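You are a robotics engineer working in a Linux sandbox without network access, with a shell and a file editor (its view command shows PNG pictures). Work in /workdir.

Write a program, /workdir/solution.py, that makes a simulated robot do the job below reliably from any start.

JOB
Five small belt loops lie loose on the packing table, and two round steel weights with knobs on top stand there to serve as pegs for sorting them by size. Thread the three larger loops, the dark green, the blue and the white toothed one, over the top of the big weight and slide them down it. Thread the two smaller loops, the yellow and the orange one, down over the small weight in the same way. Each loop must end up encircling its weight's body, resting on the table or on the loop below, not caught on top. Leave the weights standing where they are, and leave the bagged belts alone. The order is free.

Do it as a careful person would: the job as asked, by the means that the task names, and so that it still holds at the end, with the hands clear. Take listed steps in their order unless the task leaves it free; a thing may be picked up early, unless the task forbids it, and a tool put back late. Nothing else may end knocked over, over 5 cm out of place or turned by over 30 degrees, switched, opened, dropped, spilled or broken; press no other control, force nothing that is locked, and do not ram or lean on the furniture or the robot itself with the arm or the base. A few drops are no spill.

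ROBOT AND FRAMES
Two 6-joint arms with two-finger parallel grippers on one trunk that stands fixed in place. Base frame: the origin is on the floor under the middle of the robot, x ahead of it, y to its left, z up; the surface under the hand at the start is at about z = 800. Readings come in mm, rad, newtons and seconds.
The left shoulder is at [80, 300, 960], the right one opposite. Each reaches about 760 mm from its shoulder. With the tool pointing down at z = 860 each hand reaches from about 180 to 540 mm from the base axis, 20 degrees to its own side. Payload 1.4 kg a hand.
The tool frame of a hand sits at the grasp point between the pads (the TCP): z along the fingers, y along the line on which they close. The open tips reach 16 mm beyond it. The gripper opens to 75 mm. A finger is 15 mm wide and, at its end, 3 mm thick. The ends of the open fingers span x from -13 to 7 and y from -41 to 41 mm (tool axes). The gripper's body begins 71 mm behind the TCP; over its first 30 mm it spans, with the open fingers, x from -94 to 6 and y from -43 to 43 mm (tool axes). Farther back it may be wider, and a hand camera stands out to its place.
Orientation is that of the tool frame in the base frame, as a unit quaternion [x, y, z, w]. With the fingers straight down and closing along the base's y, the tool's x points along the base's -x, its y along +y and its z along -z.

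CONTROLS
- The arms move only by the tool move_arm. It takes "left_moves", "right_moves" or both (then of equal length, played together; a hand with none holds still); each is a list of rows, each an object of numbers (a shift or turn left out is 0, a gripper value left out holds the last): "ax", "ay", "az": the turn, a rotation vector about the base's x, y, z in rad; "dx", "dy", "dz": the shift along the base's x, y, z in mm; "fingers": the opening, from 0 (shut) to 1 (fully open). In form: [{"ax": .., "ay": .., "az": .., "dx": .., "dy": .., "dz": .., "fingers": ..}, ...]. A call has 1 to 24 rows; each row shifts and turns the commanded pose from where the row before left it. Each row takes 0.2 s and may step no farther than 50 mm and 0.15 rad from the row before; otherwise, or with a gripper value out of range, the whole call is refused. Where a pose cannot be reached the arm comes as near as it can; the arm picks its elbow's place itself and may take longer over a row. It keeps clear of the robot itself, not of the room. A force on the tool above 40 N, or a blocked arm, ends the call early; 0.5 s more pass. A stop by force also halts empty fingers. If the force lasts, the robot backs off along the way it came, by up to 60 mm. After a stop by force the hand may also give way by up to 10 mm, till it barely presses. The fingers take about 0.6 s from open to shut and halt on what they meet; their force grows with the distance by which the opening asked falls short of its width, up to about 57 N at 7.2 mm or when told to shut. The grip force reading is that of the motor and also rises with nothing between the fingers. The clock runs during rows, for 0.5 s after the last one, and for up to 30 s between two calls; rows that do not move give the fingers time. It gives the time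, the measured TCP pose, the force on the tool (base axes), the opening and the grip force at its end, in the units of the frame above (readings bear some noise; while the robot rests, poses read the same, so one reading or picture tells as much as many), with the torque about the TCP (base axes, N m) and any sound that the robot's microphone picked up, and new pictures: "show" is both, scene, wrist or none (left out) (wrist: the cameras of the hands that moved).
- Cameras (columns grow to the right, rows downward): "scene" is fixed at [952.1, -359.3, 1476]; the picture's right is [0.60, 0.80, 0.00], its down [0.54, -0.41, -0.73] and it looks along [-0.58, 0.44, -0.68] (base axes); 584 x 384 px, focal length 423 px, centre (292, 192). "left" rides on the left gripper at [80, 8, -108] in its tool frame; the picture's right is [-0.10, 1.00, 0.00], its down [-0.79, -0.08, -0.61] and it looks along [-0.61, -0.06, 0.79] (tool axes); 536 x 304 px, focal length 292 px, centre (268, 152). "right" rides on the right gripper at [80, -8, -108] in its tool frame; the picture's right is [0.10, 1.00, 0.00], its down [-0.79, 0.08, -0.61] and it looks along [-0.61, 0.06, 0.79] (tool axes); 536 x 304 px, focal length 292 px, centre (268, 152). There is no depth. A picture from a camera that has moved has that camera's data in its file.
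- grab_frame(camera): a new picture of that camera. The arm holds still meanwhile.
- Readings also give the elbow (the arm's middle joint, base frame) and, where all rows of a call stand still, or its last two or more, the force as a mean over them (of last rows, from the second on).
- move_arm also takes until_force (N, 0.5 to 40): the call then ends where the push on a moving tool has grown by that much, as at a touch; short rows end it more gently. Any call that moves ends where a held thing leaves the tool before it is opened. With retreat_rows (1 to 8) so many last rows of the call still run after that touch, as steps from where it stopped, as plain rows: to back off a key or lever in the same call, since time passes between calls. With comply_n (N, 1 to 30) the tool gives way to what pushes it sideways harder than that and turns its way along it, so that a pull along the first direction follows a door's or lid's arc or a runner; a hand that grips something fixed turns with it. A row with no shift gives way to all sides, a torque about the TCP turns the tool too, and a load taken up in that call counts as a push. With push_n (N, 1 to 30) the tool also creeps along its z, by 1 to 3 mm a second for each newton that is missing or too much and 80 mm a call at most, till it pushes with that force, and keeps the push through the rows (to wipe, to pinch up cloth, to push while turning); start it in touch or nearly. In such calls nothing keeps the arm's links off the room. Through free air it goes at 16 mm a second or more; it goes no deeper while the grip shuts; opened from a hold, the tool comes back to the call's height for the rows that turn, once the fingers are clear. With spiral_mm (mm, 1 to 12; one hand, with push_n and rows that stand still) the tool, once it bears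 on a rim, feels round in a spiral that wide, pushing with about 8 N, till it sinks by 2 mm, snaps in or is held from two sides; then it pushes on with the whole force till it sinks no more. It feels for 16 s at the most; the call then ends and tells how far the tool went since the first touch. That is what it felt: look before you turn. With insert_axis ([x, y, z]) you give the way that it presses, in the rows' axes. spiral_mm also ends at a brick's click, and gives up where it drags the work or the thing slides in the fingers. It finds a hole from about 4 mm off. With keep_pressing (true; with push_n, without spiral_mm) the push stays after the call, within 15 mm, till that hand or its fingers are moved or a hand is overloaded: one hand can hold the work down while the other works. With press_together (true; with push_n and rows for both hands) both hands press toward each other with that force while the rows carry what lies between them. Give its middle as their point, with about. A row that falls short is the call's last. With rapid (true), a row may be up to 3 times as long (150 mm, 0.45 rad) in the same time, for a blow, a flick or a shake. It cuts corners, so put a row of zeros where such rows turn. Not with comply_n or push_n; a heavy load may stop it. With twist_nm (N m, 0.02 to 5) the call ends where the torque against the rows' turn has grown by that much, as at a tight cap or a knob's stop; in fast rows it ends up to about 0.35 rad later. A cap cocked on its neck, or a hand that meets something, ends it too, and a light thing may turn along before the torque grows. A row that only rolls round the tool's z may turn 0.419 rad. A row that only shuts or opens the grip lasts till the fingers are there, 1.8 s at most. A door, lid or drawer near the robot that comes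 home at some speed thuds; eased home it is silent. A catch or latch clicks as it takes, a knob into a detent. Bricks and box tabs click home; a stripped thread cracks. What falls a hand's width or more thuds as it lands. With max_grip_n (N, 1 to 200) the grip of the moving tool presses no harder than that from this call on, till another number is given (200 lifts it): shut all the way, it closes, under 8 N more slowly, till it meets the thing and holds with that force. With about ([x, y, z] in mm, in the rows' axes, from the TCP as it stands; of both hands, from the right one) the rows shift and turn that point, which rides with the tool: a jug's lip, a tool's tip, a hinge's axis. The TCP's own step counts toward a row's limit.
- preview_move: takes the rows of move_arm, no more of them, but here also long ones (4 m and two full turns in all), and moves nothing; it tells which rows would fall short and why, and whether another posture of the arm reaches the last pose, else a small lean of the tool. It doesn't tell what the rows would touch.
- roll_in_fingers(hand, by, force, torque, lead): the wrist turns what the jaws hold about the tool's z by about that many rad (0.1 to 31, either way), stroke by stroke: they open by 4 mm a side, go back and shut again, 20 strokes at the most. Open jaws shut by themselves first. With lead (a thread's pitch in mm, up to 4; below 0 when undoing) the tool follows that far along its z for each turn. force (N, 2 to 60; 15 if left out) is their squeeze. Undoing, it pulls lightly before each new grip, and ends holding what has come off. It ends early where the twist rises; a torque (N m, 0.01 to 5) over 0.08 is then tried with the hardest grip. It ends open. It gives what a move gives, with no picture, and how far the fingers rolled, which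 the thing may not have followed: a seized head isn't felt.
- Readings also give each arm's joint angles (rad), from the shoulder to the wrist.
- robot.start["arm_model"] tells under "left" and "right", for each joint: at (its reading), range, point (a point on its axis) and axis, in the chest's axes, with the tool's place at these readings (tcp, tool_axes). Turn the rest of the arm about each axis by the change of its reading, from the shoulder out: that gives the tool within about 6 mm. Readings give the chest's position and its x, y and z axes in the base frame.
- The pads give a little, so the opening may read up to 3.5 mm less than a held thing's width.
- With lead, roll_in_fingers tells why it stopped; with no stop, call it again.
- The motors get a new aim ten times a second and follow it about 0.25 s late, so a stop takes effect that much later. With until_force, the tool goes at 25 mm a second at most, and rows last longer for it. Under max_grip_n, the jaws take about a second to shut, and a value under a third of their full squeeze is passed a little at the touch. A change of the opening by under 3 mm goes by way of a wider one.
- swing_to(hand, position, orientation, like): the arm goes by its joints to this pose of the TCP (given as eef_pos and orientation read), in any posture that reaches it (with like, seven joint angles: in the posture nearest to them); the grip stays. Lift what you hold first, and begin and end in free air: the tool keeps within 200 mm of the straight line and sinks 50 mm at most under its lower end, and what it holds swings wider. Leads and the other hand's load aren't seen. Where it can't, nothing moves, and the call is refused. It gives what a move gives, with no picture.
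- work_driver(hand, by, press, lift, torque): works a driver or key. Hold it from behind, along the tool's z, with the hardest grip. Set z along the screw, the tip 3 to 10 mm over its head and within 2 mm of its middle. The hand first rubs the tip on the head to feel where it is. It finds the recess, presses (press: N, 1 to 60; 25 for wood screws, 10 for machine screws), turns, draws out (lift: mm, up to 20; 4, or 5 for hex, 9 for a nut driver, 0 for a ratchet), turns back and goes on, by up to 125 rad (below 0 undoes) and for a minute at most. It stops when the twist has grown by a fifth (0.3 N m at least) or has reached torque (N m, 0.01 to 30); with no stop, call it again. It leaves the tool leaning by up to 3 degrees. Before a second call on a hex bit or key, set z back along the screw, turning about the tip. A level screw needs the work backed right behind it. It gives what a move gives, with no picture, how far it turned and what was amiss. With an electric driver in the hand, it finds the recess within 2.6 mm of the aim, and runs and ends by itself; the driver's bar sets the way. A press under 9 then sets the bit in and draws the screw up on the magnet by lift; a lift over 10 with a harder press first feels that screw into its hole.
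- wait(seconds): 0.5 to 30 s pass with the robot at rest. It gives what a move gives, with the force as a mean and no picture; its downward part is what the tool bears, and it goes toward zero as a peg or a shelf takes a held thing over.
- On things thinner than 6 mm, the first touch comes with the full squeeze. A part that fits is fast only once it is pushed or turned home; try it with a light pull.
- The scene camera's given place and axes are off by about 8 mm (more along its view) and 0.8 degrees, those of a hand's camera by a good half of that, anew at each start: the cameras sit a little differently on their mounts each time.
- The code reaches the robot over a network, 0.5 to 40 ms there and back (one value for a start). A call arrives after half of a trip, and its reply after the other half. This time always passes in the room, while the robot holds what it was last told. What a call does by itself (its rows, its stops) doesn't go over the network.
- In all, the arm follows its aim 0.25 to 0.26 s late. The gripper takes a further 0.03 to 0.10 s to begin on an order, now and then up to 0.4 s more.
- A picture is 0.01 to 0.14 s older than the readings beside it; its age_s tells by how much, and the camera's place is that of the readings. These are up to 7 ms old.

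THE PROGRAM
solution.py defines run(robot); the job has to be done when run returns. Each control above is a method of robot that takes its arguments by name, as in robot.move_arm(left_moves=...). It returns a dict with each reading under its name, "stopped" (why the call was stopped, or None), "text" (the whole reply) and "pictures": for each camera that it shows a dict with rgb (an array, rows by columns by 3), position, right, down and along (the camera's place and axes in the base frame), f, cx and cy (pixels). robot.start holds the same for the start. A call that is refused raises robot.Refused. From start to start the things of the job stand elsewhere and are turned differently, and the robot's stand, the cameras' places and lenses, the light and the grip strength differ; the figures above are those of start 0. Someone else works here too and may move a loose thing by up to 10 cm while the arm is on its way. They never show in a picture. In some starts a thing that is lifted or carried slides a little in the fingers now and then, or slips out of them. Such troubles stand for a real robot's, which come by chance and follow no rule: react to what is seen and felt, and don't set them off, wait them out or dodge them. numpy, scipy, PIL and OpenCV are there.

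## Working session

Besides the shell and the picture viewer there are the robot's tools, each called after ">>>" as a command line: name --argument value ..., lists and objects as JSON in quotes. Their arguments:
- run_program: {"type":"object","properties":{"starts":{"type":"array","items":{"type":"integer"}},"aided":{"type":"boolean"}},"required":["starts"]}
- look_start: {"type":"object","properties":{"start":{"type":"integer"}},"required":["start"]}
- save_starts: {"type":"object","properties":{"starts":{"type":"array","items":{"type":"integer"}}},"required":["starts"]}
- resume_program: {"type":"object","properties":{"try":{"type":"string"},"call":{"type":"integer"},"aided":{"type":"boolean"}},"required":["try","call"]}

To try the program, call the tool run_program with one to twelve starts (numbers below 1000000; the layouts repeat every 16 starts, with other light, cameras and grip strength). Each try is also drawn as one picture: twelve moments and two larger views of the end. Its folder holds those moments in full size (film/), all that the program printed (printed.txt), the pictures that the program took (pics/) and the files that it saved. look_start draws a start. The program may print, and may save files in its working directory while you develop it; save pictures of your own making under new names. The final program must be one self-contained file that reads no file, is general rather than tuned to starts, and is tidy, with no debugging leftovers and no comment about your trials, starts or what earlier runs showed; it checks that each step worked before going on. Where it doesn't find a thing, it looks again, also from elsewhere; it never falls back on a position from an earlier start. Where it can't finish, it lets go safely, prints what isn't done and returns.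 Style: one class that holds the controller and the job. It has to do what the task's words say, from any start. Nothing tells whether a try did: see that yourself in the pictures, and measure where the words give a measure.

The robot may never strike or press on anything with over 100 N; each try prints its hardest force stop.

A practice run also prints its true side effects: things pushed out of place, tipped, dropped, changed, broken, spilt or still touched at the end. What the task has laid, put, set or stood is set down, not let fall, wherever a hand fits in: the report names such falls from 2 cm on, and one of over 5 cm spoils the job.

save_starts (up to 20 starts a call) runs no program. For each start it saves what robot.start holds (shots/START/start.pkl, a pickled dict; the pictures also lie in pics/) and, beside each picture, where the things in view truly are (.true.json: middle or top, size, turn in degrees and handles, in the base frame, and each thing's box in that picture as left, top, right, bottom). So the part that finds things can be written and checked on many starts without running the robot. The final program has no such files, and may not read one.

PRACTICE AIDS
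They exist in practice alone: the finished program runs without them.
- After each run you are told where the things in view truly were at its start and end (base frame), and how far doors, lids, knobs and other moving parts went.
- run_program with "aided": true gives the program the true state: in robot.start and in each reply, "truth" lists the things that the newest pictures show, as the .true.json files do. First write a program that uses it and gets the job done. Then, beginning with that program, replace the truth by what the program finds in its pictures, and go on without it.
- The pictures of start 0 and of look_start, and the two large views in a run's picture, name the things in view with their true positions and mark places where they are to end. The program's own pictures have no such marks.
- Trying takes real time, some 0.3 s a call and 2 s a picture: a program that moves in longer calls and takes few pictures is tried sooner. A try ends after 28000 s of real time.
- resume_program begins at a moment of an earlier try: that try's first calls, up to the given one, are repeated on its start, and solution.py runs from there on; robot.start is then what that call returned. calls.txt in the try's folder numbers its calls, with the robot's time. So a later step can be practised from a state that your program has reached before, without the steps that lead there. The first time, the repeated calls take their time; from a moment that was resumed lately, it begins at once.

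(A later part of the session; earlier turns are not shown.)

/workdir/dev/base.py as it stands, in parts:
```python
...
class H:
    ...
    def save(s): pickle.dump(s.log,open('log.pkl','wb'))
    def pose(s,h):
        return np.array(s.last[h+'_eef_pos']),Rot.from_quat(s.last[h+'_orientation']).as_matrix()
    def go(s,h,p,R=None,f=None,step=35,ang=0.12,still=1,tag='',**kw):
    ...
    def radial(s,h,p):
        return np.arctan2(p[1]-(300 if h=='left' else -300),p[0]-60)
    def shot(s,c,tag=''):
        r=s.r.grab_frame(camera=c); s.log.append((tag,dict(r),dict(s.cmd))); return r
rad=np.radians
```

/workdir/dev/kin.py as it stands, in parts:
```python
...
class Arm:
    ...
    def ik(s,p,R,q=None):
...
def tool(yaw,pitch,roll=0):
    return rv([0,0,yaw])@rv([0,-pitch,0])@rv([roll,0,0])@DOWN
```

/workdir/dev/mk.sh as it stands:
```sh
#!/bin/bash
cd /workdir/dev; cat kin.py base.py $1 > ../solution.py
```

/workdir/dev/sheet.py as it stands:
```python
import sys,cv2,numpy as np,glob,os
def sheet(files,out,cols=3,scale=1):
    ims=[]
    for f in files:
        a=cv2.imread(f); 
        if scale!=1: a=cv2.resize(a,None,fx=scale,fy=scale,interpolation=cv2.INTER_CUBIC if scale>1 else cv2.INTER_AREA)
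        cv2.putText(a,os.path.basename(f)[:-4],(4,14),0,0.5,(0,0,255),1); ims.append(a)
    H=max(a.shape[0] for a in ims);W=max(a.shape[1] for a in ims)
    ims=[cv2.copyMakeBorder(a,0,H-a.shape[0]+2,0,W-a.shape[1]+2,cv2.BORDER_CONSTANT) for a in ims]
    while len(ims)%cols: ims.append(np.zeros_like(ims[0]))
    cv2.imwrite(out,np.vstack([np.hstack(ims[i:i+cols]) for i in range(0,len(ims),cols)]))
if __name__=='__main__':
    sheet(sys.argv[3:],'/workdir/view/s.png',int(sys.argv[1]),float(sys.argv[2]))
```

View /workdir/view/s.png

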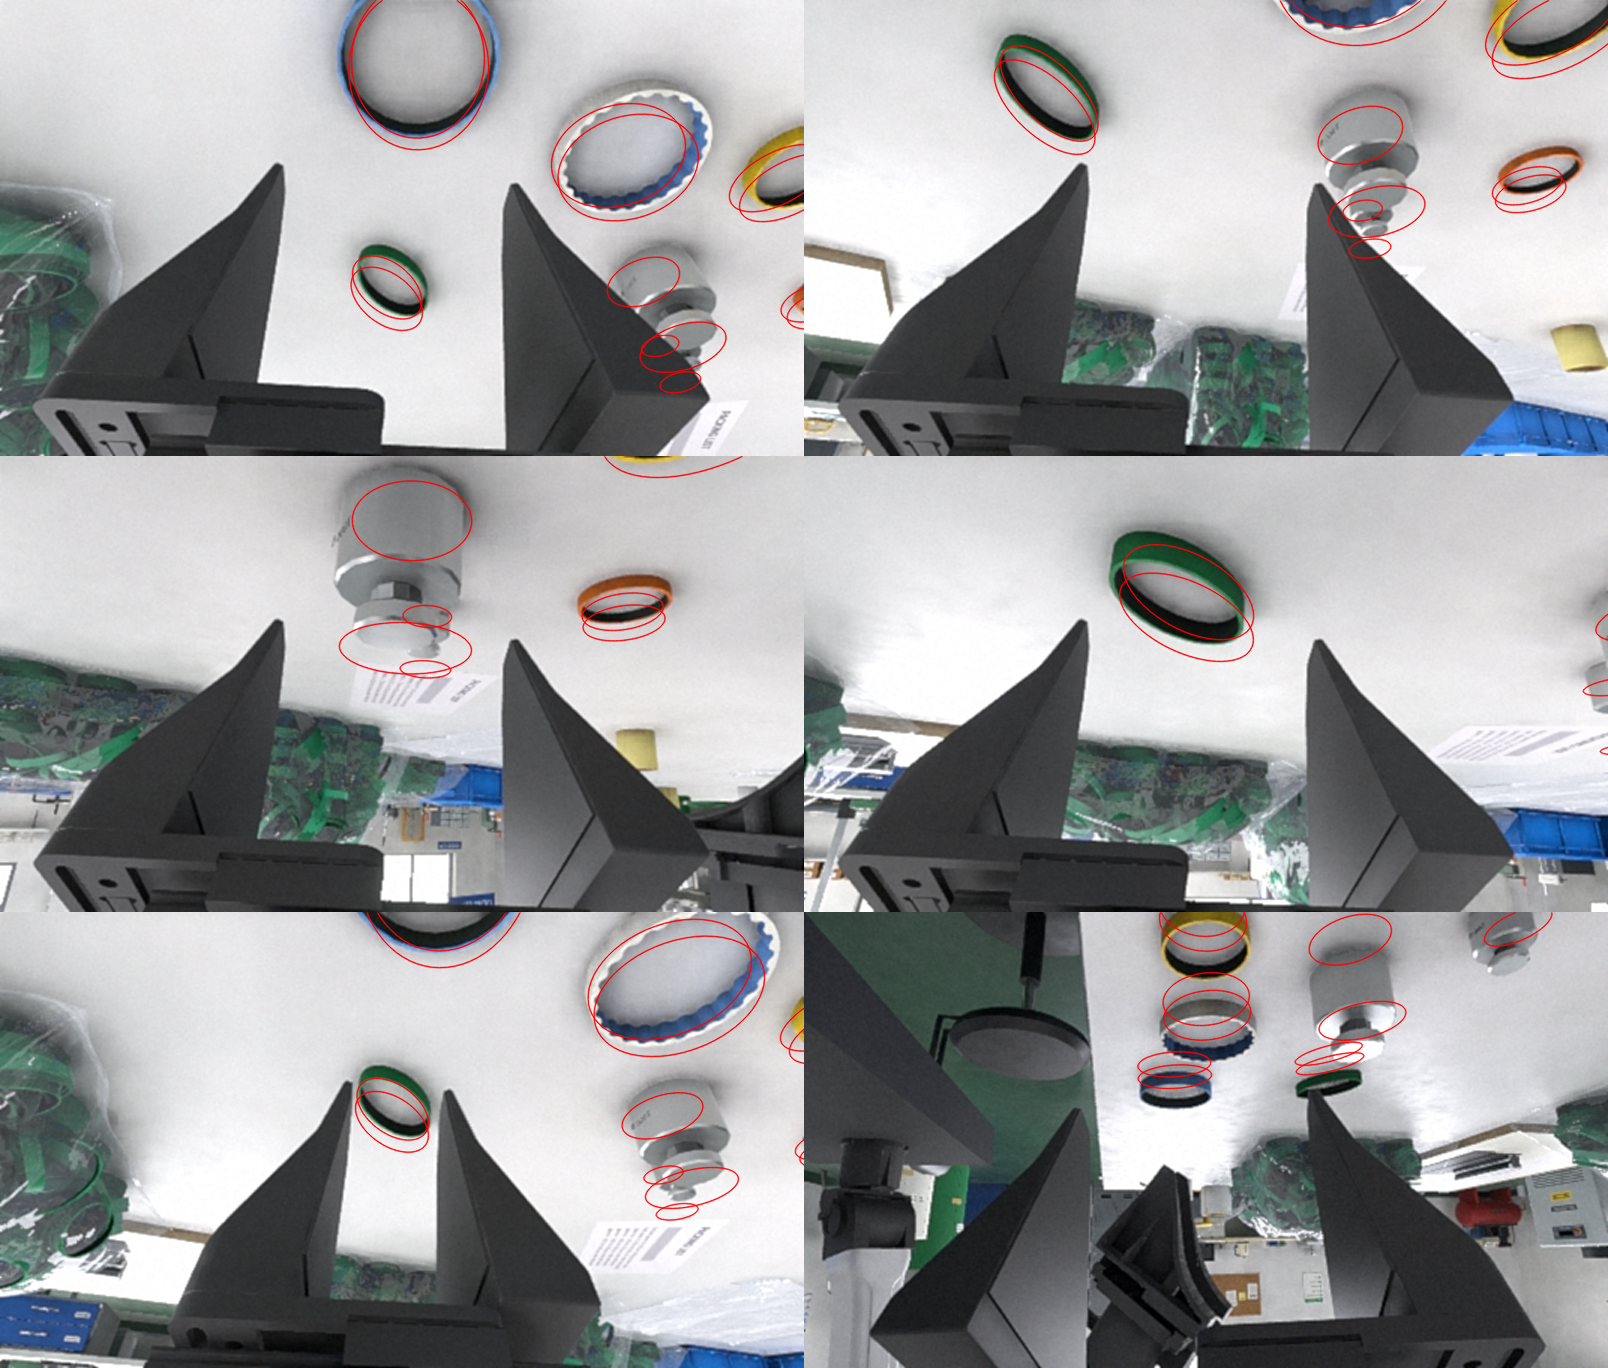

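View /workdir/view/z.png

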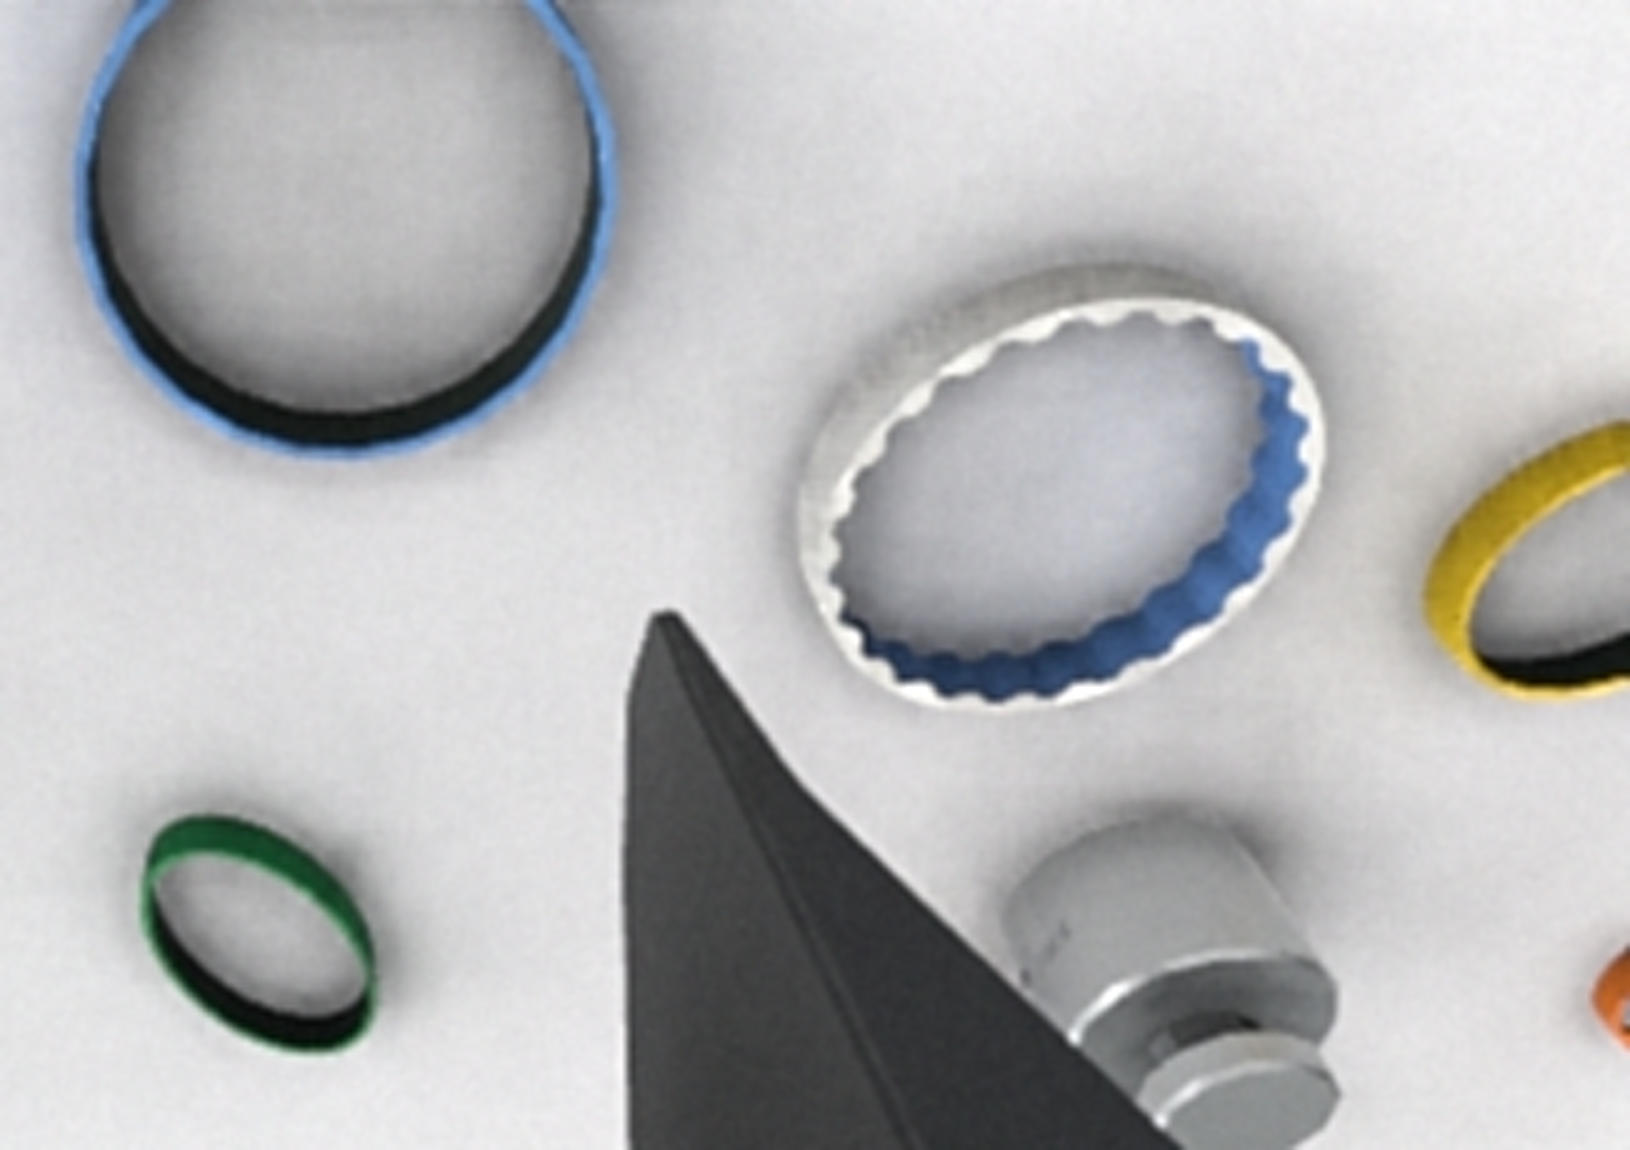

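```bash
cd /workdir/dev; cat > e2.py <<'E'
def tr(r,name):
    for t in r.get('truth',[]):
        if name in t['name']: print('   ',t)
def run(robot):
    s=H(robot); h='right'
    s.go(h,[400,-300,950],tool(0,0))
    c=np.array([611,-147,0.]); y=rad(49)
    R=tool(y,rad(32))
    print(s.arm[h].ik(c+[0,0,820],R))
    s.go(h,c+[0,0,870],R,show='both',still=2)
    s.go(h,c+[0,0,840],R,show='wrist',still=2)
    s.go(h,c+[0,0,800],R,show='both',step=4,until_force=6,tag='touch')
    p=s.pose(h)[0]
    s.go(h,p+[0,0,3],R,show='wrist',still=2)
    for f in (0.6,0.45,0.3,0.15,1):
        r=s.go(h,p+[0,0,3],R,f=f,show='both',still=4,tag='squeeze'); tr(r,'green')
    s.go(h,p+[0,0,40],R)
    r=s.go(h,p+[0,0,40]+R[:,1]*-23,R,f=0.4,show='both',still=2); tr(r,'green')
    r=s.go(h,p+[0,0,3]+R[:,1]*-23,R,show='wrist',still=2,step=10); tr(r,'green')
    r=s.go(h,p+[0,0,3]+R[:,1]*-23,R,f=0,show='wrist',still=5); tr(r,'green')
    r=s.go(h,p+[0,0,80]+R[:,1]*-23,R,show='both',still=3,step=15); tr(r,'green')
    s.save()
E
./mk.sh e2.py
```

```text
(no output)
```

>>> run_program --starts '[0]' --aided true

```text
start 0: the program ran to its end; ended at 26 s after 15 calls; force stops 0; side effects: none; picture: runs/003_start0/film.png
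truly, at the start (base frame, mm): 60 mm flat belt middle [412.0, 70.0, 806.0], turned -34.0 degrees; check weight middle [592.0, 124.0, 819.0], turned -86.0 degrees; 54 mm flat belt middle [496.0, 207.0, 804.0], turned 77.0 degrees; 90 mm timing belt middle [438.0, -44.0, 808.0], turned 93.0 degrees; check weight middle [528.0, 51.0, 833.0], turned 10.0 degrees; 90 mm flat belt middle [429.0, -193.0, 808.0], turned -157.0 degrees; green belt middle [611.0, -147.0, 806.0], turned 49.0 degrees; packing list middle [790.0, 280.0, 800.0], its own corners [[736.0, 163.0, 800.0], [918.0, 268.0, 801.0], [844.0, 397.0, 800.0], [662.0, 292.0, 800.0]], 100% lying open
truly, at the end (base frame, mm): 60 mm flat belt middle [412.0, 70.0, 806.0], turned -34.0 degrees; check weight middle [592.0, 124.0, 819.0], turned -86.0 degrees; 54 mm flat belt middle [496.0, 207.0, 804.0], turned 77.0 degrees; check weight middle [528.0, 51.0, 833.0], turned 10.0 degrees; 90 mm flat belt middle [429.0, -193.0, 808.0], turned -157.0 degrees; green belt middle [686.0, -126.0, 806.0], turned 54.0 degrees; packing list middle [790.0, 280.0, 800.0], its own corners [[736.0, 163.0, 800.0], [918.0, 268.0, 801.0], [844.0, 397.0, 800.0], [662.0, 292.0, 800.0]], 100% lying open; bag of belts middle [751.0, -562.0, 890.0], turned 93.0 degrees
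0.3  0. ] F [-6.6, -0.4, 0.0] op 74.9 0.0 
squeeze right t 10.7 aim [ 613.6 -149.3  818.3] err [-0.8 -0.3  3.2] rot [ 0.1 -0.2 -0.1] F [-6.0, -0.8, -0.7] op 45.1 0.0 
    {'name': 'green belt', 'centre': [686.0, -126.0, 806.0], 'size': [83.0, 49.0, 13.0], 'yaw': 54.0, 'tilt': 0, 'foot_top_z': [800.0, 813.0]}
squeeze right t 12.5 aim [ 613.6 -149.3  818.3] err [-0.8  0.   3.3] rot [ 0.2 -0.2  0.1] F [-5.3, -0.6, 0.3] op 34.1 0.1 
    {'name': 'green belt', 'centre': [686.0, -126.0, 806.0], 'size': [83.0, 49.0, 13.0], 'yaw': 54.0, 'tilt': 0, 'foot_top_z': [800.0, 813.0]}
squeeze right t 14.2 aim [ 613.6 -149.3  818.3] err [0.2 0.2 2.4] rot [ 0.2 -0.3  0.1] F [1.4, 0.8, 1.6] op 23.0 0.1 
    {'name': 'green belt', 'centre': [686.0, -126.0, 806.0], 'size': [83.0, 49.0, 13.0], 'yaw': 54.0, 'tilt': 0, 'foot_top_z': [800.0, 813.0]}
squeeze right t 15.9 aim [ 613.6 -149.3  818.3] err [-1.1 -0.1  2.4] rot [0.1 0.  0.2] F [-1.4, -0.1, 0.2] op 11.0 0.0 
    {'name': 'green belt', 'centre': [686.0, -126.0, 806.0], 'size': [83.0, 49.0, 13.0], 'yaw': 54.0, 'tilt': 0, 'foot_top_z': [800.0, 813.0]}
squeeze right t 17.9 aim [ 613.6 -149.3  818.3] err [-1.1  0.4  0.8] rot [ 0.2 -0.1  0.2] F [4.2, 0.2, 0.5] op 74.9 0.0 
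    {'name': 'green belt', 'centre': [686.0, -126.0, 806.0], 'size': [83.0, 49.0, 13.0], 'yaw': 54.0, 'tilt': 0, 'foot_top_z': [800.0, 813.0]}
 right t 19.0 aim [ 613.6 -149.3  855.3] err [-3.  -0.1 -8.4] rot [-0.1  0.9  0.2] F [7.7, 2.4, -0.6] op 74.9 0.2 
 right t 20.1 aim [ 631.  -164.4  855.3] err [1.9 1.  8.5] rot [ 0.3 -0.8 -0.3] F [0.1, 0.5, 1.7] op 30.2 0.1 
    {'name': 'green belt', 'centre': [686.0, -126.0, 806.0], 'size': [83.0, 49.0, 13.0], 'yaw': 54.0, 'tilt': 0, 'foot_top_z': [800.0, 813.0]}
 right t 21.9 aim [ 631.  -164.4  818.3] err [0.3 1.6 6.1] rot [ 0.1 -0.5  0. ] F [-2.6, -0.6, 0.9] op 30.2 0.0 
    {'name': 'green belt', 'centre': [686.0, -126.0, 806.0], 'size': [83.0, 49.0, 13.0], 'yaw': 54.0, 'tilt': 0, 'foot_top_z': [800.0, 813.0]}
 right t 23.8 aim [ 631.  -164.4  818.3] err [0.3 1.9 5.5] rot [ 0.  -0.5  0.1] F [-6.1, -0.9, 0.5] op 0.0 41.6 
    {'name': 'green belt', 'centre': [686.0, -126.0, 806.0], 'size': [83.0, 49.0, 13.0], 'yaw': 54.0, 'tilt': 0, 'foot_top_z': [800.0, 813.0]}
 right t 25.6 aim [ 631.  -164.4  895.3] err [1.2 3.1 1.4] rot [ 0.3 -1.6  0.2] F [0.2, -0.7, 1.5] op 0.0 41.0 
    {'name': 'green belt', 'centre': [686.0, -126.0, 806.0], 'size': [83.0, 49.0, 13.0], 'yaw': 54.0, 'tilt': 0, 'foot_top_z': [800.0, 813.0]}
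```

```bash
cd /workdir; head -14 runs/003_start0/printed.txt | cut -c1-220; python3 dev/sheet.py 3 1 $(ls runs/003_start0/pics/*.png | grep -v left | head -11 | tail -9)
```

```text
 right t 1.1 aim [ 400. -300.  950.] err [-2.9  0.4 -6. ] rot [-0.3  0.8  0.5] F [-0.9, 1.2, -2.6] op 74.9 0.1 
(array([ 0.21811031,  1.04502335,  0.93337755,  0.69756548,  1.25016439,
       -0.56037102]), np.float64(0.004374174788653835))
 right t 3.9 aim [ 611. -147.  870.] err [-0.7 -3.4  5.7] rot [-0.2 -0.3 -0.7] F [-1.2, -0.5, -0.9] op 74.9 0.0 
 right t 5.0 aim [ 611. -147.  840.] err [ 0.7 -2.7  7.3] rot [-0.2 -0.7 -0.6] F [0.6, -0.4, 0.5] op 74.9 0.1 
touch right t 7.9 aim [ 611. -147.  800.] err [ 2.6 -2.3 15.3] rot [-0.1 -1.  -0.8] F [-0.4, -0.9, -0.1] op 74.9 0.0 stopped in row 11 (right hand): the force on the tool changed by as much as was asked; the commanded po
 right t 9.0 aim [ 613.6 -149.3  818.3] err [-0.8 -0.3  3.2] rot [ 0.1 -0.3  0. ] F [-6.6, -0.4, 0.0] op 74.9 0.0 
squeeze right t 10.7 aim [ 613.6 -149.3  818.3] err [-0.8 -0.3  3.2] rot [ 0.1 -0.2 -0.1] F [-6.0, -0.8, -0.7] op 45.1 0.0 
    {'name': 'green belt', 'centre': [686.0, -126.0, 806.0], 'size': [83.0, 49.0, 13.0], 'yaw': 54.0, 'tilt': 0, 'foot_top_z': [800.0, 813.0]}
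squeeze right t 12.5 aim [ 613.6 -149.3  818.3] err [-0.8  0.   3.3] rot [ 0.2 -0.2  0.1] F [-5.3, -0.6, 0.3] op 34.1 0.1 
    {'name': 'green belt', 'centre': [686.0, -126.0, 806.0], 'size': [83.0, 49.0, 13.0], 'yaw': 54.0, 'tilt': 0, 'foot_top_z': [800.0, 813.0]}
squeeze right t 14.2 aim [ 613.6 -149.3  818.3] err [0.2 0.2 2.4] rot [ 0.2 -0.3  0.1] F [1.4, 0.8, 1.6] op 23.0 0.1 
    {'name': 'green belt', 'centre': [686.0, -126.0, 806.0], 'size': [83.0, 49.0, 13.0], 'yaw': 54.0, 'tilt': 0, 'foot_top_z': [800.0, 813.0]}
squeeze right t 15.9 aim [ 613.6 -149.3  818.3] err [-1.1 -0.1  2.4] rot [0.1 0.  0.2] F [-1.4, -0.1, 0.2] op 11.0 0.0 
```

View /workdir/view/s.png

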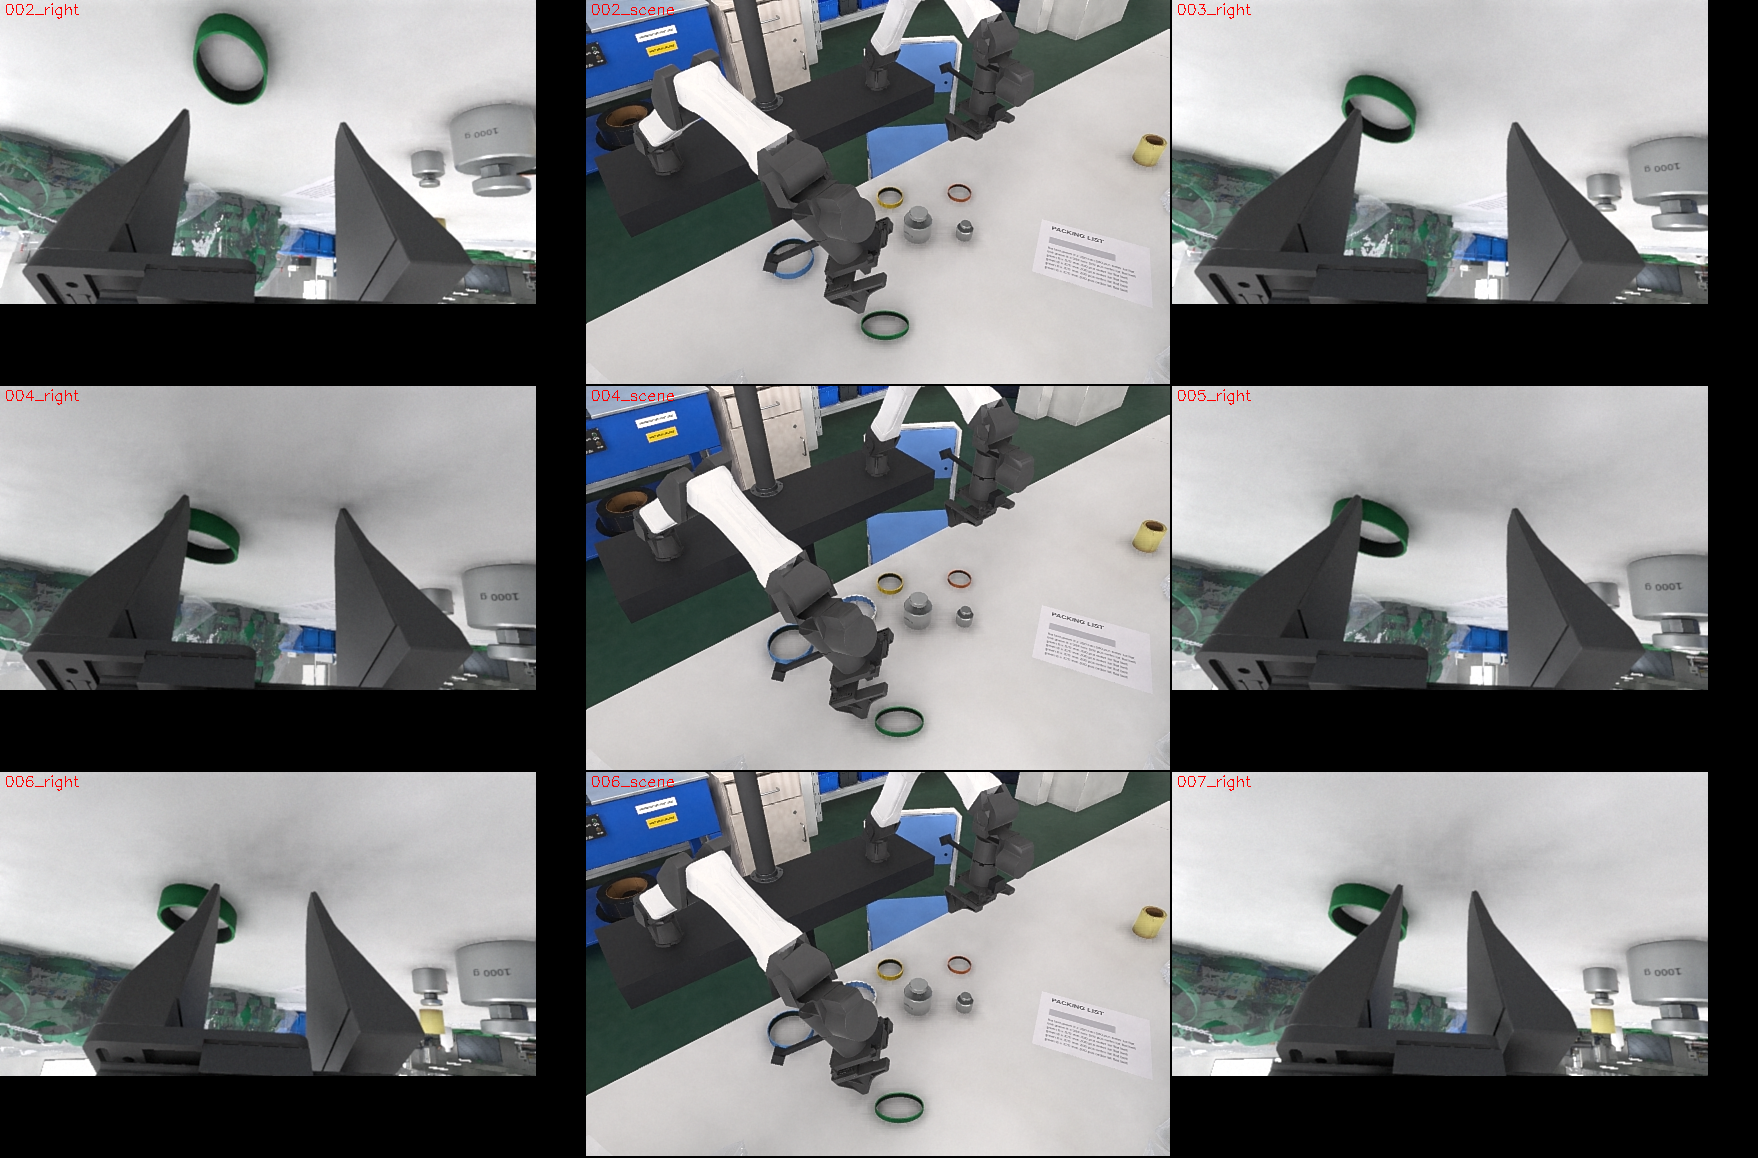

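```bash
cd /workdir/dev; python3 - <<'E'
import pickle
L=pickle.load(open('/workdir/runs/003_start0/log.pkl','rb'))
print(L[4][1]['text'])
E
cat > e2.py <<'E'
def tr(r,name):
    for t in r.get('truth',[]):
        if name in t['name']: print('   ',t); return t
def run(robot):
    s=H(robot); h='right'
    s.go(h,[400,-300,950],tool(0,0))
    c=np.array([611,-147,0.]); y=rad(49)
    R=tool(y,rad(32))
    s.go(h,c+[0,0,870],R,still=8)
    t=tr(s.shot('scene'),'green')
    c=np.array(t['centre'])*[1,1,0]; y=rad(35)
    R=tool(y,rad(44))
    print(s.arm[h].ik(c+[0,0,820],R))
    s.go(h,c+[0,0,845],R,show='wrist',still=2)
    s.go(h,c+[0,0,800],R,show='both',step=4,until_force=6,tag='touch')
    p=s.pose(h)[0]
    s.go(h,p+[0,0,1],R,still=2)
    for f in (0.6,0.45,0.3,0.15,1):
        r=s.go(h,p+[0,0,1],R,f=f,show='wrist',still=4,tag='squeeze'); tr(r,'green')
    r=s.go(h,p+[0,0,40],R,show='both');t=tr(r,'green')
    p[:2]=t['centre'][:2]
    r=s.go(h,p+[0,0,40]+R[:,1]*-23,R,f=0.4,show='wrist',still=2); tr(r,'green')
    r=s.go(h,p+[0,0,-2]+R[:,1]*-23,R,show='wrist',still=2,step=10); tr(r,'green')
    r=s.go(h,p+[0,0,-2]+R[:,1]*-23,R,f=0,show='wrist',still=5); tr(r,'green')
    r=s.go(h,p+[0,0,80]+R[:,1]*-23,R,show='both',still=3,step=15); tr(r,'green')
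    s.save()
E
./mk.sh e2.py
```

```text
time: 7.9
left_eef_pos: [398.2, 300.5, 884.8]
left_orientation: [0.001, 1.0, -0.003, 0.002]
left_wrist_force: [-0.2, 0.1, -0.2]
left_ft_torque: [0.0, -0.02, 0.01]
left_opening: 74.9
left_gripper_force: 0.0
left_joint angles: [-0.005, 0.466, 0.0, 1.628, 1.042, 1.564, -0.005]
left_elbow: [198.9, 301.0, 1195.9]
right_eef_pos: [613.6, -149.3, 815.3]
right_orientation: [-0.394, 0.875, 0.108, 0.259]
right_wrist_force: [-0.4, -0.9, -0.1]
right_ft_torque: [0.03, 0.04, 0.0]
right_opening: 74.9
right_gripper_force: 0.0
right_joint angles: [0.215, 1.037, 0.0, 0.972, 0.648, 1.258, -0.555]
right_elbow: [302.0, -246.8, 1093.9]
right joints allow a turn about the tool's z of: [2.618, -1.396]
chest position: [-0.0, -0.1, 960.0]
chest axes: [[1.0, 0.0, 0.0], [0.0, 1.0, 0.0], [0.0, 0.0, 1.0]]
stopped in row 11 (right hand): the force on the tool changed by as much as was asked; the commanded pose now lies on the row's line, as far along as the tool got
```

>>> run_program --starts '[0]' --aided true

```text
start 0: the program crashed; ended at 5 s after 3 calls; force stops 0; side effects: none; picture: runs/004_start0/film.png
truly, at the start (base frame, mm): 60 mm flat belt middle [412.0, 70.0, 806.0], turned -34.0 degrees; check weight middle [592.0, 124.0, 819.0], turned -86.0 degrees; 54 mm flat belt middle [496.0, 207.0, 804.0], turned 77.0 degrees; 90 mm timing belt middle [438.0, -44.0, 808.0], turned 93.0 degrees; check weight middle [528.0, 51.0, 833.0], turned 10.0 degrees; 90 mm flat belt middle [429.0, -193.0, 808.0], turned -157.0 degrees; green belt middle [611.0, -147.0, 806.0], turned 49.0 degrees; packing list middle [790.0, 280.0, 800.0], its own corners [[736.0, 163.0, 800.0], [918.0, 268.0, 801.0], [844.0, 397.0, 800.0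], [662.0, 292.0, 800.0]], 100% lying open
truly, at the end (base frame, mm): 60 mm flat belt middle [412.0, 70.0, 806.0], turned -34.0 degrees; check weight middle [592.0, 124.0, 819.0], turned -86.0 degrees; 54 mm flat belt middle [496.0, 207.0, 804.0], turned 77.0 degrees; check weight middle [528.0, 51.0, 833.0], turned 10.0 degrees; 90 mm flat belt middle [429.0, -193.0, 808.0], turned -157.0 degrees; green belt middle [544.0, -121.0, 806.0], turned 40.0 degrees; packing list middle [790.0, 280.0, 800.0], its own corners [[736.0, 163.0, 800.0], [918.0, 268.0, 801.0], [844.0, 397.0, 800.0], [662.0, 292.0, 800.0]], 100% lying open; bag of belts middle [751.0, -562.0, 890.0], turned 93.0 degrees
 right t 1.1 aim [ 400. -300.  950.] err [-2.9  0.4 -5.8] rot [-0.3  0.9  0.5] F [-0.9, 1.2, -2.6] op 74.9 0.1 
 right t 5.1 aim [ 611. -147.  870.] err [-1.1 -3.9  6.4] rot [-0.4 -0.2 -0.7] F [-6.1, -1.6, -1.9] op 74.9 0.0 
Traceback (most recent call last):
  File "solution.py", line 81, in run
    c=np.array(t['centre'])*[1,1,0]; y=rad(35)
               ~^^^^^^^^^^
TypeError: 'NoneType' object is not subscriptable
```

```bash
cd /workdir; d=$(ls -d runs/* | tail -1); cat $d/printed.txt | cut -c1-200; python3 dev/sheet.py 3 1 $(ls $d/pics/*.png | grep -v left | grep -v scene | tail -12)
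```

```text
 right t 1.1 aim [ 400. -300.  950.] err [-2.9  0.4 -5.8] rot [-0.3  0.9  0.5] F [-0.9, 1.2, -2.6] op 74.9 0.1 
 right t 5.1 aim [ 611. -147.  870.] err [-1.1 -3.9  6.4] rot [-0.4 -0.2 -0.7] F [-6.1, -1.6, -1.9] op 74.9 0.0 
Traceback (most recent call last):
  File "solution.py", line 81, in run
    c=np.array(t['centre'])*[1,1,0]; y=rad(35)
               ~^^^^^^^^^^
TypeError: 'NoneType' object is not subscriptable
```

View /workdir/view/s.png

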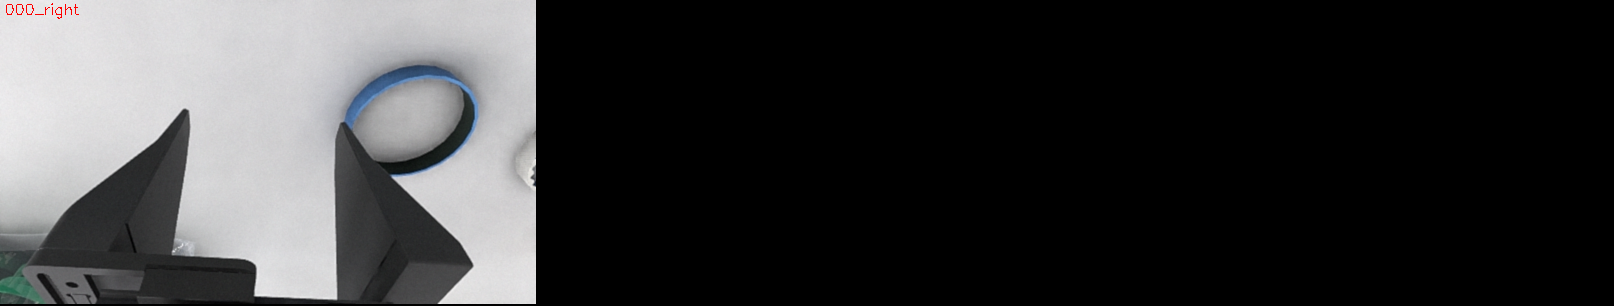

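```bash
cd /workdir/dev; cat >> base.py <<'E'
def tr(r,name,pr=True):
    for t in r.get('truth',[]):
        if name in t['name']:
            if pr: print('   ',t)
            return t
def find(s,h,name):
    for k in range(4):
        t=tr(s.shot(h),name) or tr(s.shot('scene'),name)
        if t: return t
        p,R=s.cmd[h]; s.go(h,p-70*np.array([np.cos(s.radial(h,p)),np.sin(s.radial(h,p)),-0.4]))
def minpitch(s,h,p,y,lo=25):
    for a in range(lo,60,2):
        if s.arm[h].ik(np.array(p)+15*np.array([np.cos(s.radial(h,p)),np.sin(s.radial(h,p)),0]),tool(y,rad(a)))[1]<0.5: return rad(a)
    return rad(60)
E
cat > e2.py <<'E'
def run(robot):
    s=H(robot); h='right'
    s.go(h,[400,-300,950],tool(0,0))
    t=tr(robot.start,'green')
    for k in range(4):
        c=np.array(t['centre'])*[1,1,0]; y=rad(t['yaw'])
        R=tool(y,minpitch(s,h,c+[0,0,850],y))
        s.go(h,c+[0,0,850],R,still=3)
        t=find(s,h,'green')
        if np.hypot(*(np.array(t['centre'])-c)[:2])<2: break
    s.go(h,c+[0,0,800],R,show='both',step=4,until_force=6,tag='touch')
    p=s.pose(h)[0]
    s.go(h,p+[0,0,1],R,still=2)
    for f in (0.6,0.45,0.3,0.15,1):
        r=s.go(h,p+[0,0,1],R,f=f,show='wrist',still=4,tag='squeeze'); tr(r,'green')
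    r=s.go(h,p+[0,0,40],R,show='both');t=tr(r,'green')
    p[:2]=t['centre'][:2]
    r=s.go(h,p+[0,0,40]+R[:,1]*-23,R,f=0.4,show='wrist',still=2); tr(r,'green')
    r=s.go(h,p+[0,0,-2]+R[:,1]*-23,R,show='wrist',still=2,step=10); tr(r,'green')
    r=s.go(h,p+[0,0,-2]+R[:,1]*-23,R,f=0,show='wrist',still=5); tr(r,'green')
    r=s.go(h,p+[0,0,80]+R[:,1]*-23,R,show='both',still=3,step=15); tr(r,'green')
    s.save()
E
./mk.sh e2.py
```

```text
(no output)
```

>>> run_program --starts '[0]' --aided true

```text
start 0: the program ran to its end; ended at 23 s after 15 calls; force stops 0; side effects: none; picture: runs/005_start0/film.png
truly, at the start (base frame, mm): 60 mm flat belt middle [412.0, 70.0, 806.0], turned -34.0 degrees; check weight middle [592.0, 124.0, 819.0], turned -86.0 degrees; 54 mm flat belt middle [496.0, 207.0, 804.0], turned 77.0 degrees; 90 mm timing belt middle [438.0, -44.0, 808.0], turned 93.0 degrees; check weight middle [528.0, 51.0, 833.0], turned 10.0 degrees; 90 mm flat belt middle [429.0, -193.0, 808.0], turned -157.0 degrees; green belt middle [611.0, -147.0, 806.0], turned 49.0 degrees; packing list middle [790.0, 280.0, 800.0], its own corners [[736.0, 163.0, 800.0], [918.0, 268.0, 801.0], [844.0, 397.0, 800.0], [662.0, 292.0, 800.0]], 100% lying open
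truly, at the end (base frame, mm): 60 mm flat belt middle [412.0, 70.0, 806.0], turned -34.0 degrees; check weight middle [592.0, 124.0, 819.0], turned -86.0 degrees; 54 mm flat belt middle [496.0, 207.0, 804.0], turned 77.0 degrees; check weight middle [528.0, 51.0, 833.0], turned 10.0 degrees; 90 mm flat belt middle [429.0, -193.0, 808.0], turned -157.0 degrees; green belt middle [611.0, -147.0, 806.0], turned 49.0 degrees; packing list middle [790.0, 280.0, 800.0], its own corners [[736.0, 163.0, 800.0], [918.0, 268.0, 801.0], [844.0, 397.0, 800.0], [662.0, 292.0, 800.0]], 100% lying open; bag of belts middle [751.0, -562.0, 890.0], turned 93.0 degrees
7] op 45.1 0.1 
    {'name': 'green belt', 'centre': [611.0, -147.0, 806.0], 'size': [83.0, 49.0, 13.0], 'yaw': 49.0, 'tilt': 0, 'foot_top_z': [800.0, 813.0]}
squeeze right t 9.9 aim [ 610.  -150.3  851.1] err [1.3 2.1 3.9] rot [ 0.2 -0.3  0.2] F [2.1, -0.4, 1.3] op 34.1 0.0 
    {'name': 'green belt', 'centre': [611.0, -147.0, 806.0], 'size': [83.0, 49.0, 13.0], 'yaw': 49.0, 'tilt': 0, 'foot_top_z': [800.0, 813.0]}
squeeze right t 11.6 aim [ 610.  -150.3  851.1] err [0.8 2.  4.6] rot [0.1 0.  0.2] F [-0.9, -0.7, -0.6] op 23.0 0.0 
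    {'name': 'green belt', 'centre': [611.0, -147.0, 806.0], 'size': [83.0, 49.0, 13.0], 'yaw': 49.0, 'tilt': 0, 'foot_top_z': [800.0, 813.0]}
squeeze right t 13.3 aim [ 610.  -150.3  851.1] err [0.4 1.8 2.2] rot [0.1 0.  0.2] F [0.4, -0.2, 0.9] op 11.0 0.1 
    {'name': 'green belt', 'centre': [611.0, -147.0, 806.0], 'size': [83.0, 49.0, 13.0], 'yaw': 49.0, 'tilt': 0, 'foot_top_z': [800.0, 813.0]}
squeeze right t 15.2 aim [ 610.  -150.3  851.1] err [0.4 1.9 2.1] rot [0.1 0.  0.2] F [0.7, 0.0, 1.1] op 74.9 0.1 
    {'name': 'green belt', 'centre': [611.0, -147.0, 806.0], 'size': [83.0, 49.0, 13.0], 'yaw': 49.0, 'tilt': 0, 'foot_top_z': [800.0, 813.0]}
 right t 16.4 aim [ 610.  -150.3  890.1] err [1.5 3.1 2. ] rot [ 0.1 -0.1  0.3] F [-5.3, -1.6, -0.7] op 74.9 0.1 
    {'name': 'green belt', 'centre': [611.0, -147.0, 806.0], 'size': [83.0, 49.0, 13.0], 'yaw': 49.0, 'tilt': 0, 'foot_top_z': [800.0, 813.0]}
 right t 17.6 aim [ 628.4 -162.1  890.1] err [-9.2 11.3  0.9] rot [-0.   0.4  0.5] F [1.6, 2.2, -1.1] op 30.2 0.0 
    {'name': 'green belt', 'centre': [611.0, -147.0, 806.0], 'size': [83.0, 49.0, 13.0], 'yaw': 49.0, 'tilt': 0, 'foot_top_z': [800.0, 813.0]}
 right t 19.5 aim [ 628.4 -162.1  848.1] err [-13.3   9.2  -1.7] rot [-0.2  0.9  0.5] F [-9.4, -2.4, -0.5] op 30.2 0.1 
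    {'name': 'green belt', 'centre': [611.0, -147.0, 806.0], 'size': [83.0, 49.0, 13.0], 'yaw': 49.0, 'tilt': 0, 'foot_top_z': [800.0, 813.0]}
 right t 21.4 aim [ 628.4 -162.1  848.1] err [-13.1   9.4  -1.3] rot [-0.1  0.9  0.4] F [-7.1, -1.5, -1.5] op 0.0 41.6 
    {'name': 'green belt', 'centre': [611.0, -147.0, 806.0], 'size': [83.0, 49.0, 13.0], 'yaw': 49.0, 'tilt': 0, 'foot_top_z': [800.0, 813.0]}
 right t 23.0 aim [ 628.4 -162.1  930.1] err [-11.3   9.4 -32.9] rot [-0.   0.4  0.5] F [5.2, 1.4, -1.2] op 0.0 41.9 
    {'name': 'green belt', 'centre': [611.0, -147.0, 806.0], 'size': [83.0, 49.0, 13.0], 'yaw': 49.0, 'tilt': 0, 'foot_top_z': [800.0, 813.0]}
```

```bash
cd /workdir; d=$(ls -d runs/* | tail -1); head -12 $d/printed.txt | cut -c1-200; python3 dev/sheet.py 3 1 $(ls $d/pics/*.png | grep -v left | grep -v scene | tail -12)
```

```text
 right t 1.1 aim [ 400. -300.  950.] err [-2.9  0.4 -6. ] rot [-0.3  0.8  0.5] F [-0.9, 1.2, -2.6] op 74.9 0.1 
    {'name': 'green belt', 'centre': [611.0, -147.0, 806.0], 'size': [83.0, 49.0, 13.0], 'yaw': 49.0, 'tilt': 0, 'foot_top_z': [800.0, 813.0]}
 right t 4.1 aim [ 611. -147.  850.] err [-0.3 -3.4  4.4] rot [-0.3 -0.3 -0.6] F [1.1, -0.2, -0.7] op 74.9 0.0 
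    {'name': 'green belt', 'centre': [611.0, -147.0, 806.0], 'size': [83.0, 49.0, 13.0], 'yaw': 49.0, 'tilt': 0, 'foot_top_z': [800.0, 813.0]}
touch right t 5.3 aim [ 611. -147.  800.] err [-1.  -3.3 50.1] rot [-0.1 -0.2 -0.4] F [-8.0, -0.7, -0.9] op 74.9 0.2 stopped in row 3 (right hand): the force on the tool changed by as much as was aske
 right t 6.4 aim [ 610.  -150.3  851.1] err [1.1 1.5 4.7] rot [ 0.1 -0.2  0.1] F [-5.3, -0.3, -0.2] op 74.9 0.2 
squeeze right t 8.1 aim [ 610.  -150.3  851.1] err [1.  1.6 4.8] rot [ 0.2 -0.2  0.1] F [-4.2, 0.0, -0.7] op 45.1 0.1 
    {'name': 'green belt', 'centre': [611.0, -147.0, 806.0], 'size': [83.0, 49.0, 13.0], 'yaw': 49.0, 'tilt': 0, 'foot_top_z': [800.0, 813.0]}
squeeze right t 9.9 aim [ 610.  -150.3  851.1] err [1.3 2.1 3.9] rot [ 0.2 -0.3  0.2] F [2.1, -0.4, 1.3] op 34.1 0.0 
    {'name': 'green belt', 'centre': [611.0, -147.0, 806.0], 'size': [83.0, 49.0, 13.0], 'yaw': 49.0, 'tilt': 0, 'foot_top_z': [800.0, 813.0]}
squeeze right t 11.6 aim [ 610.  -150.3  851.1] err [0.8 2.  4.6] rot [0.1 0.  0.2] F [-0.9, -0.7, -0.6] op 23.0 0.0 
    {'name': 'green belt', 'centre': [611.0, -147.0, 806.0], 'size': [83.0, 49.0, 13.0], 'yaw': 49.0, 'tilt': 0, 'foot_top_z': [800.0, 813.0]}
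```

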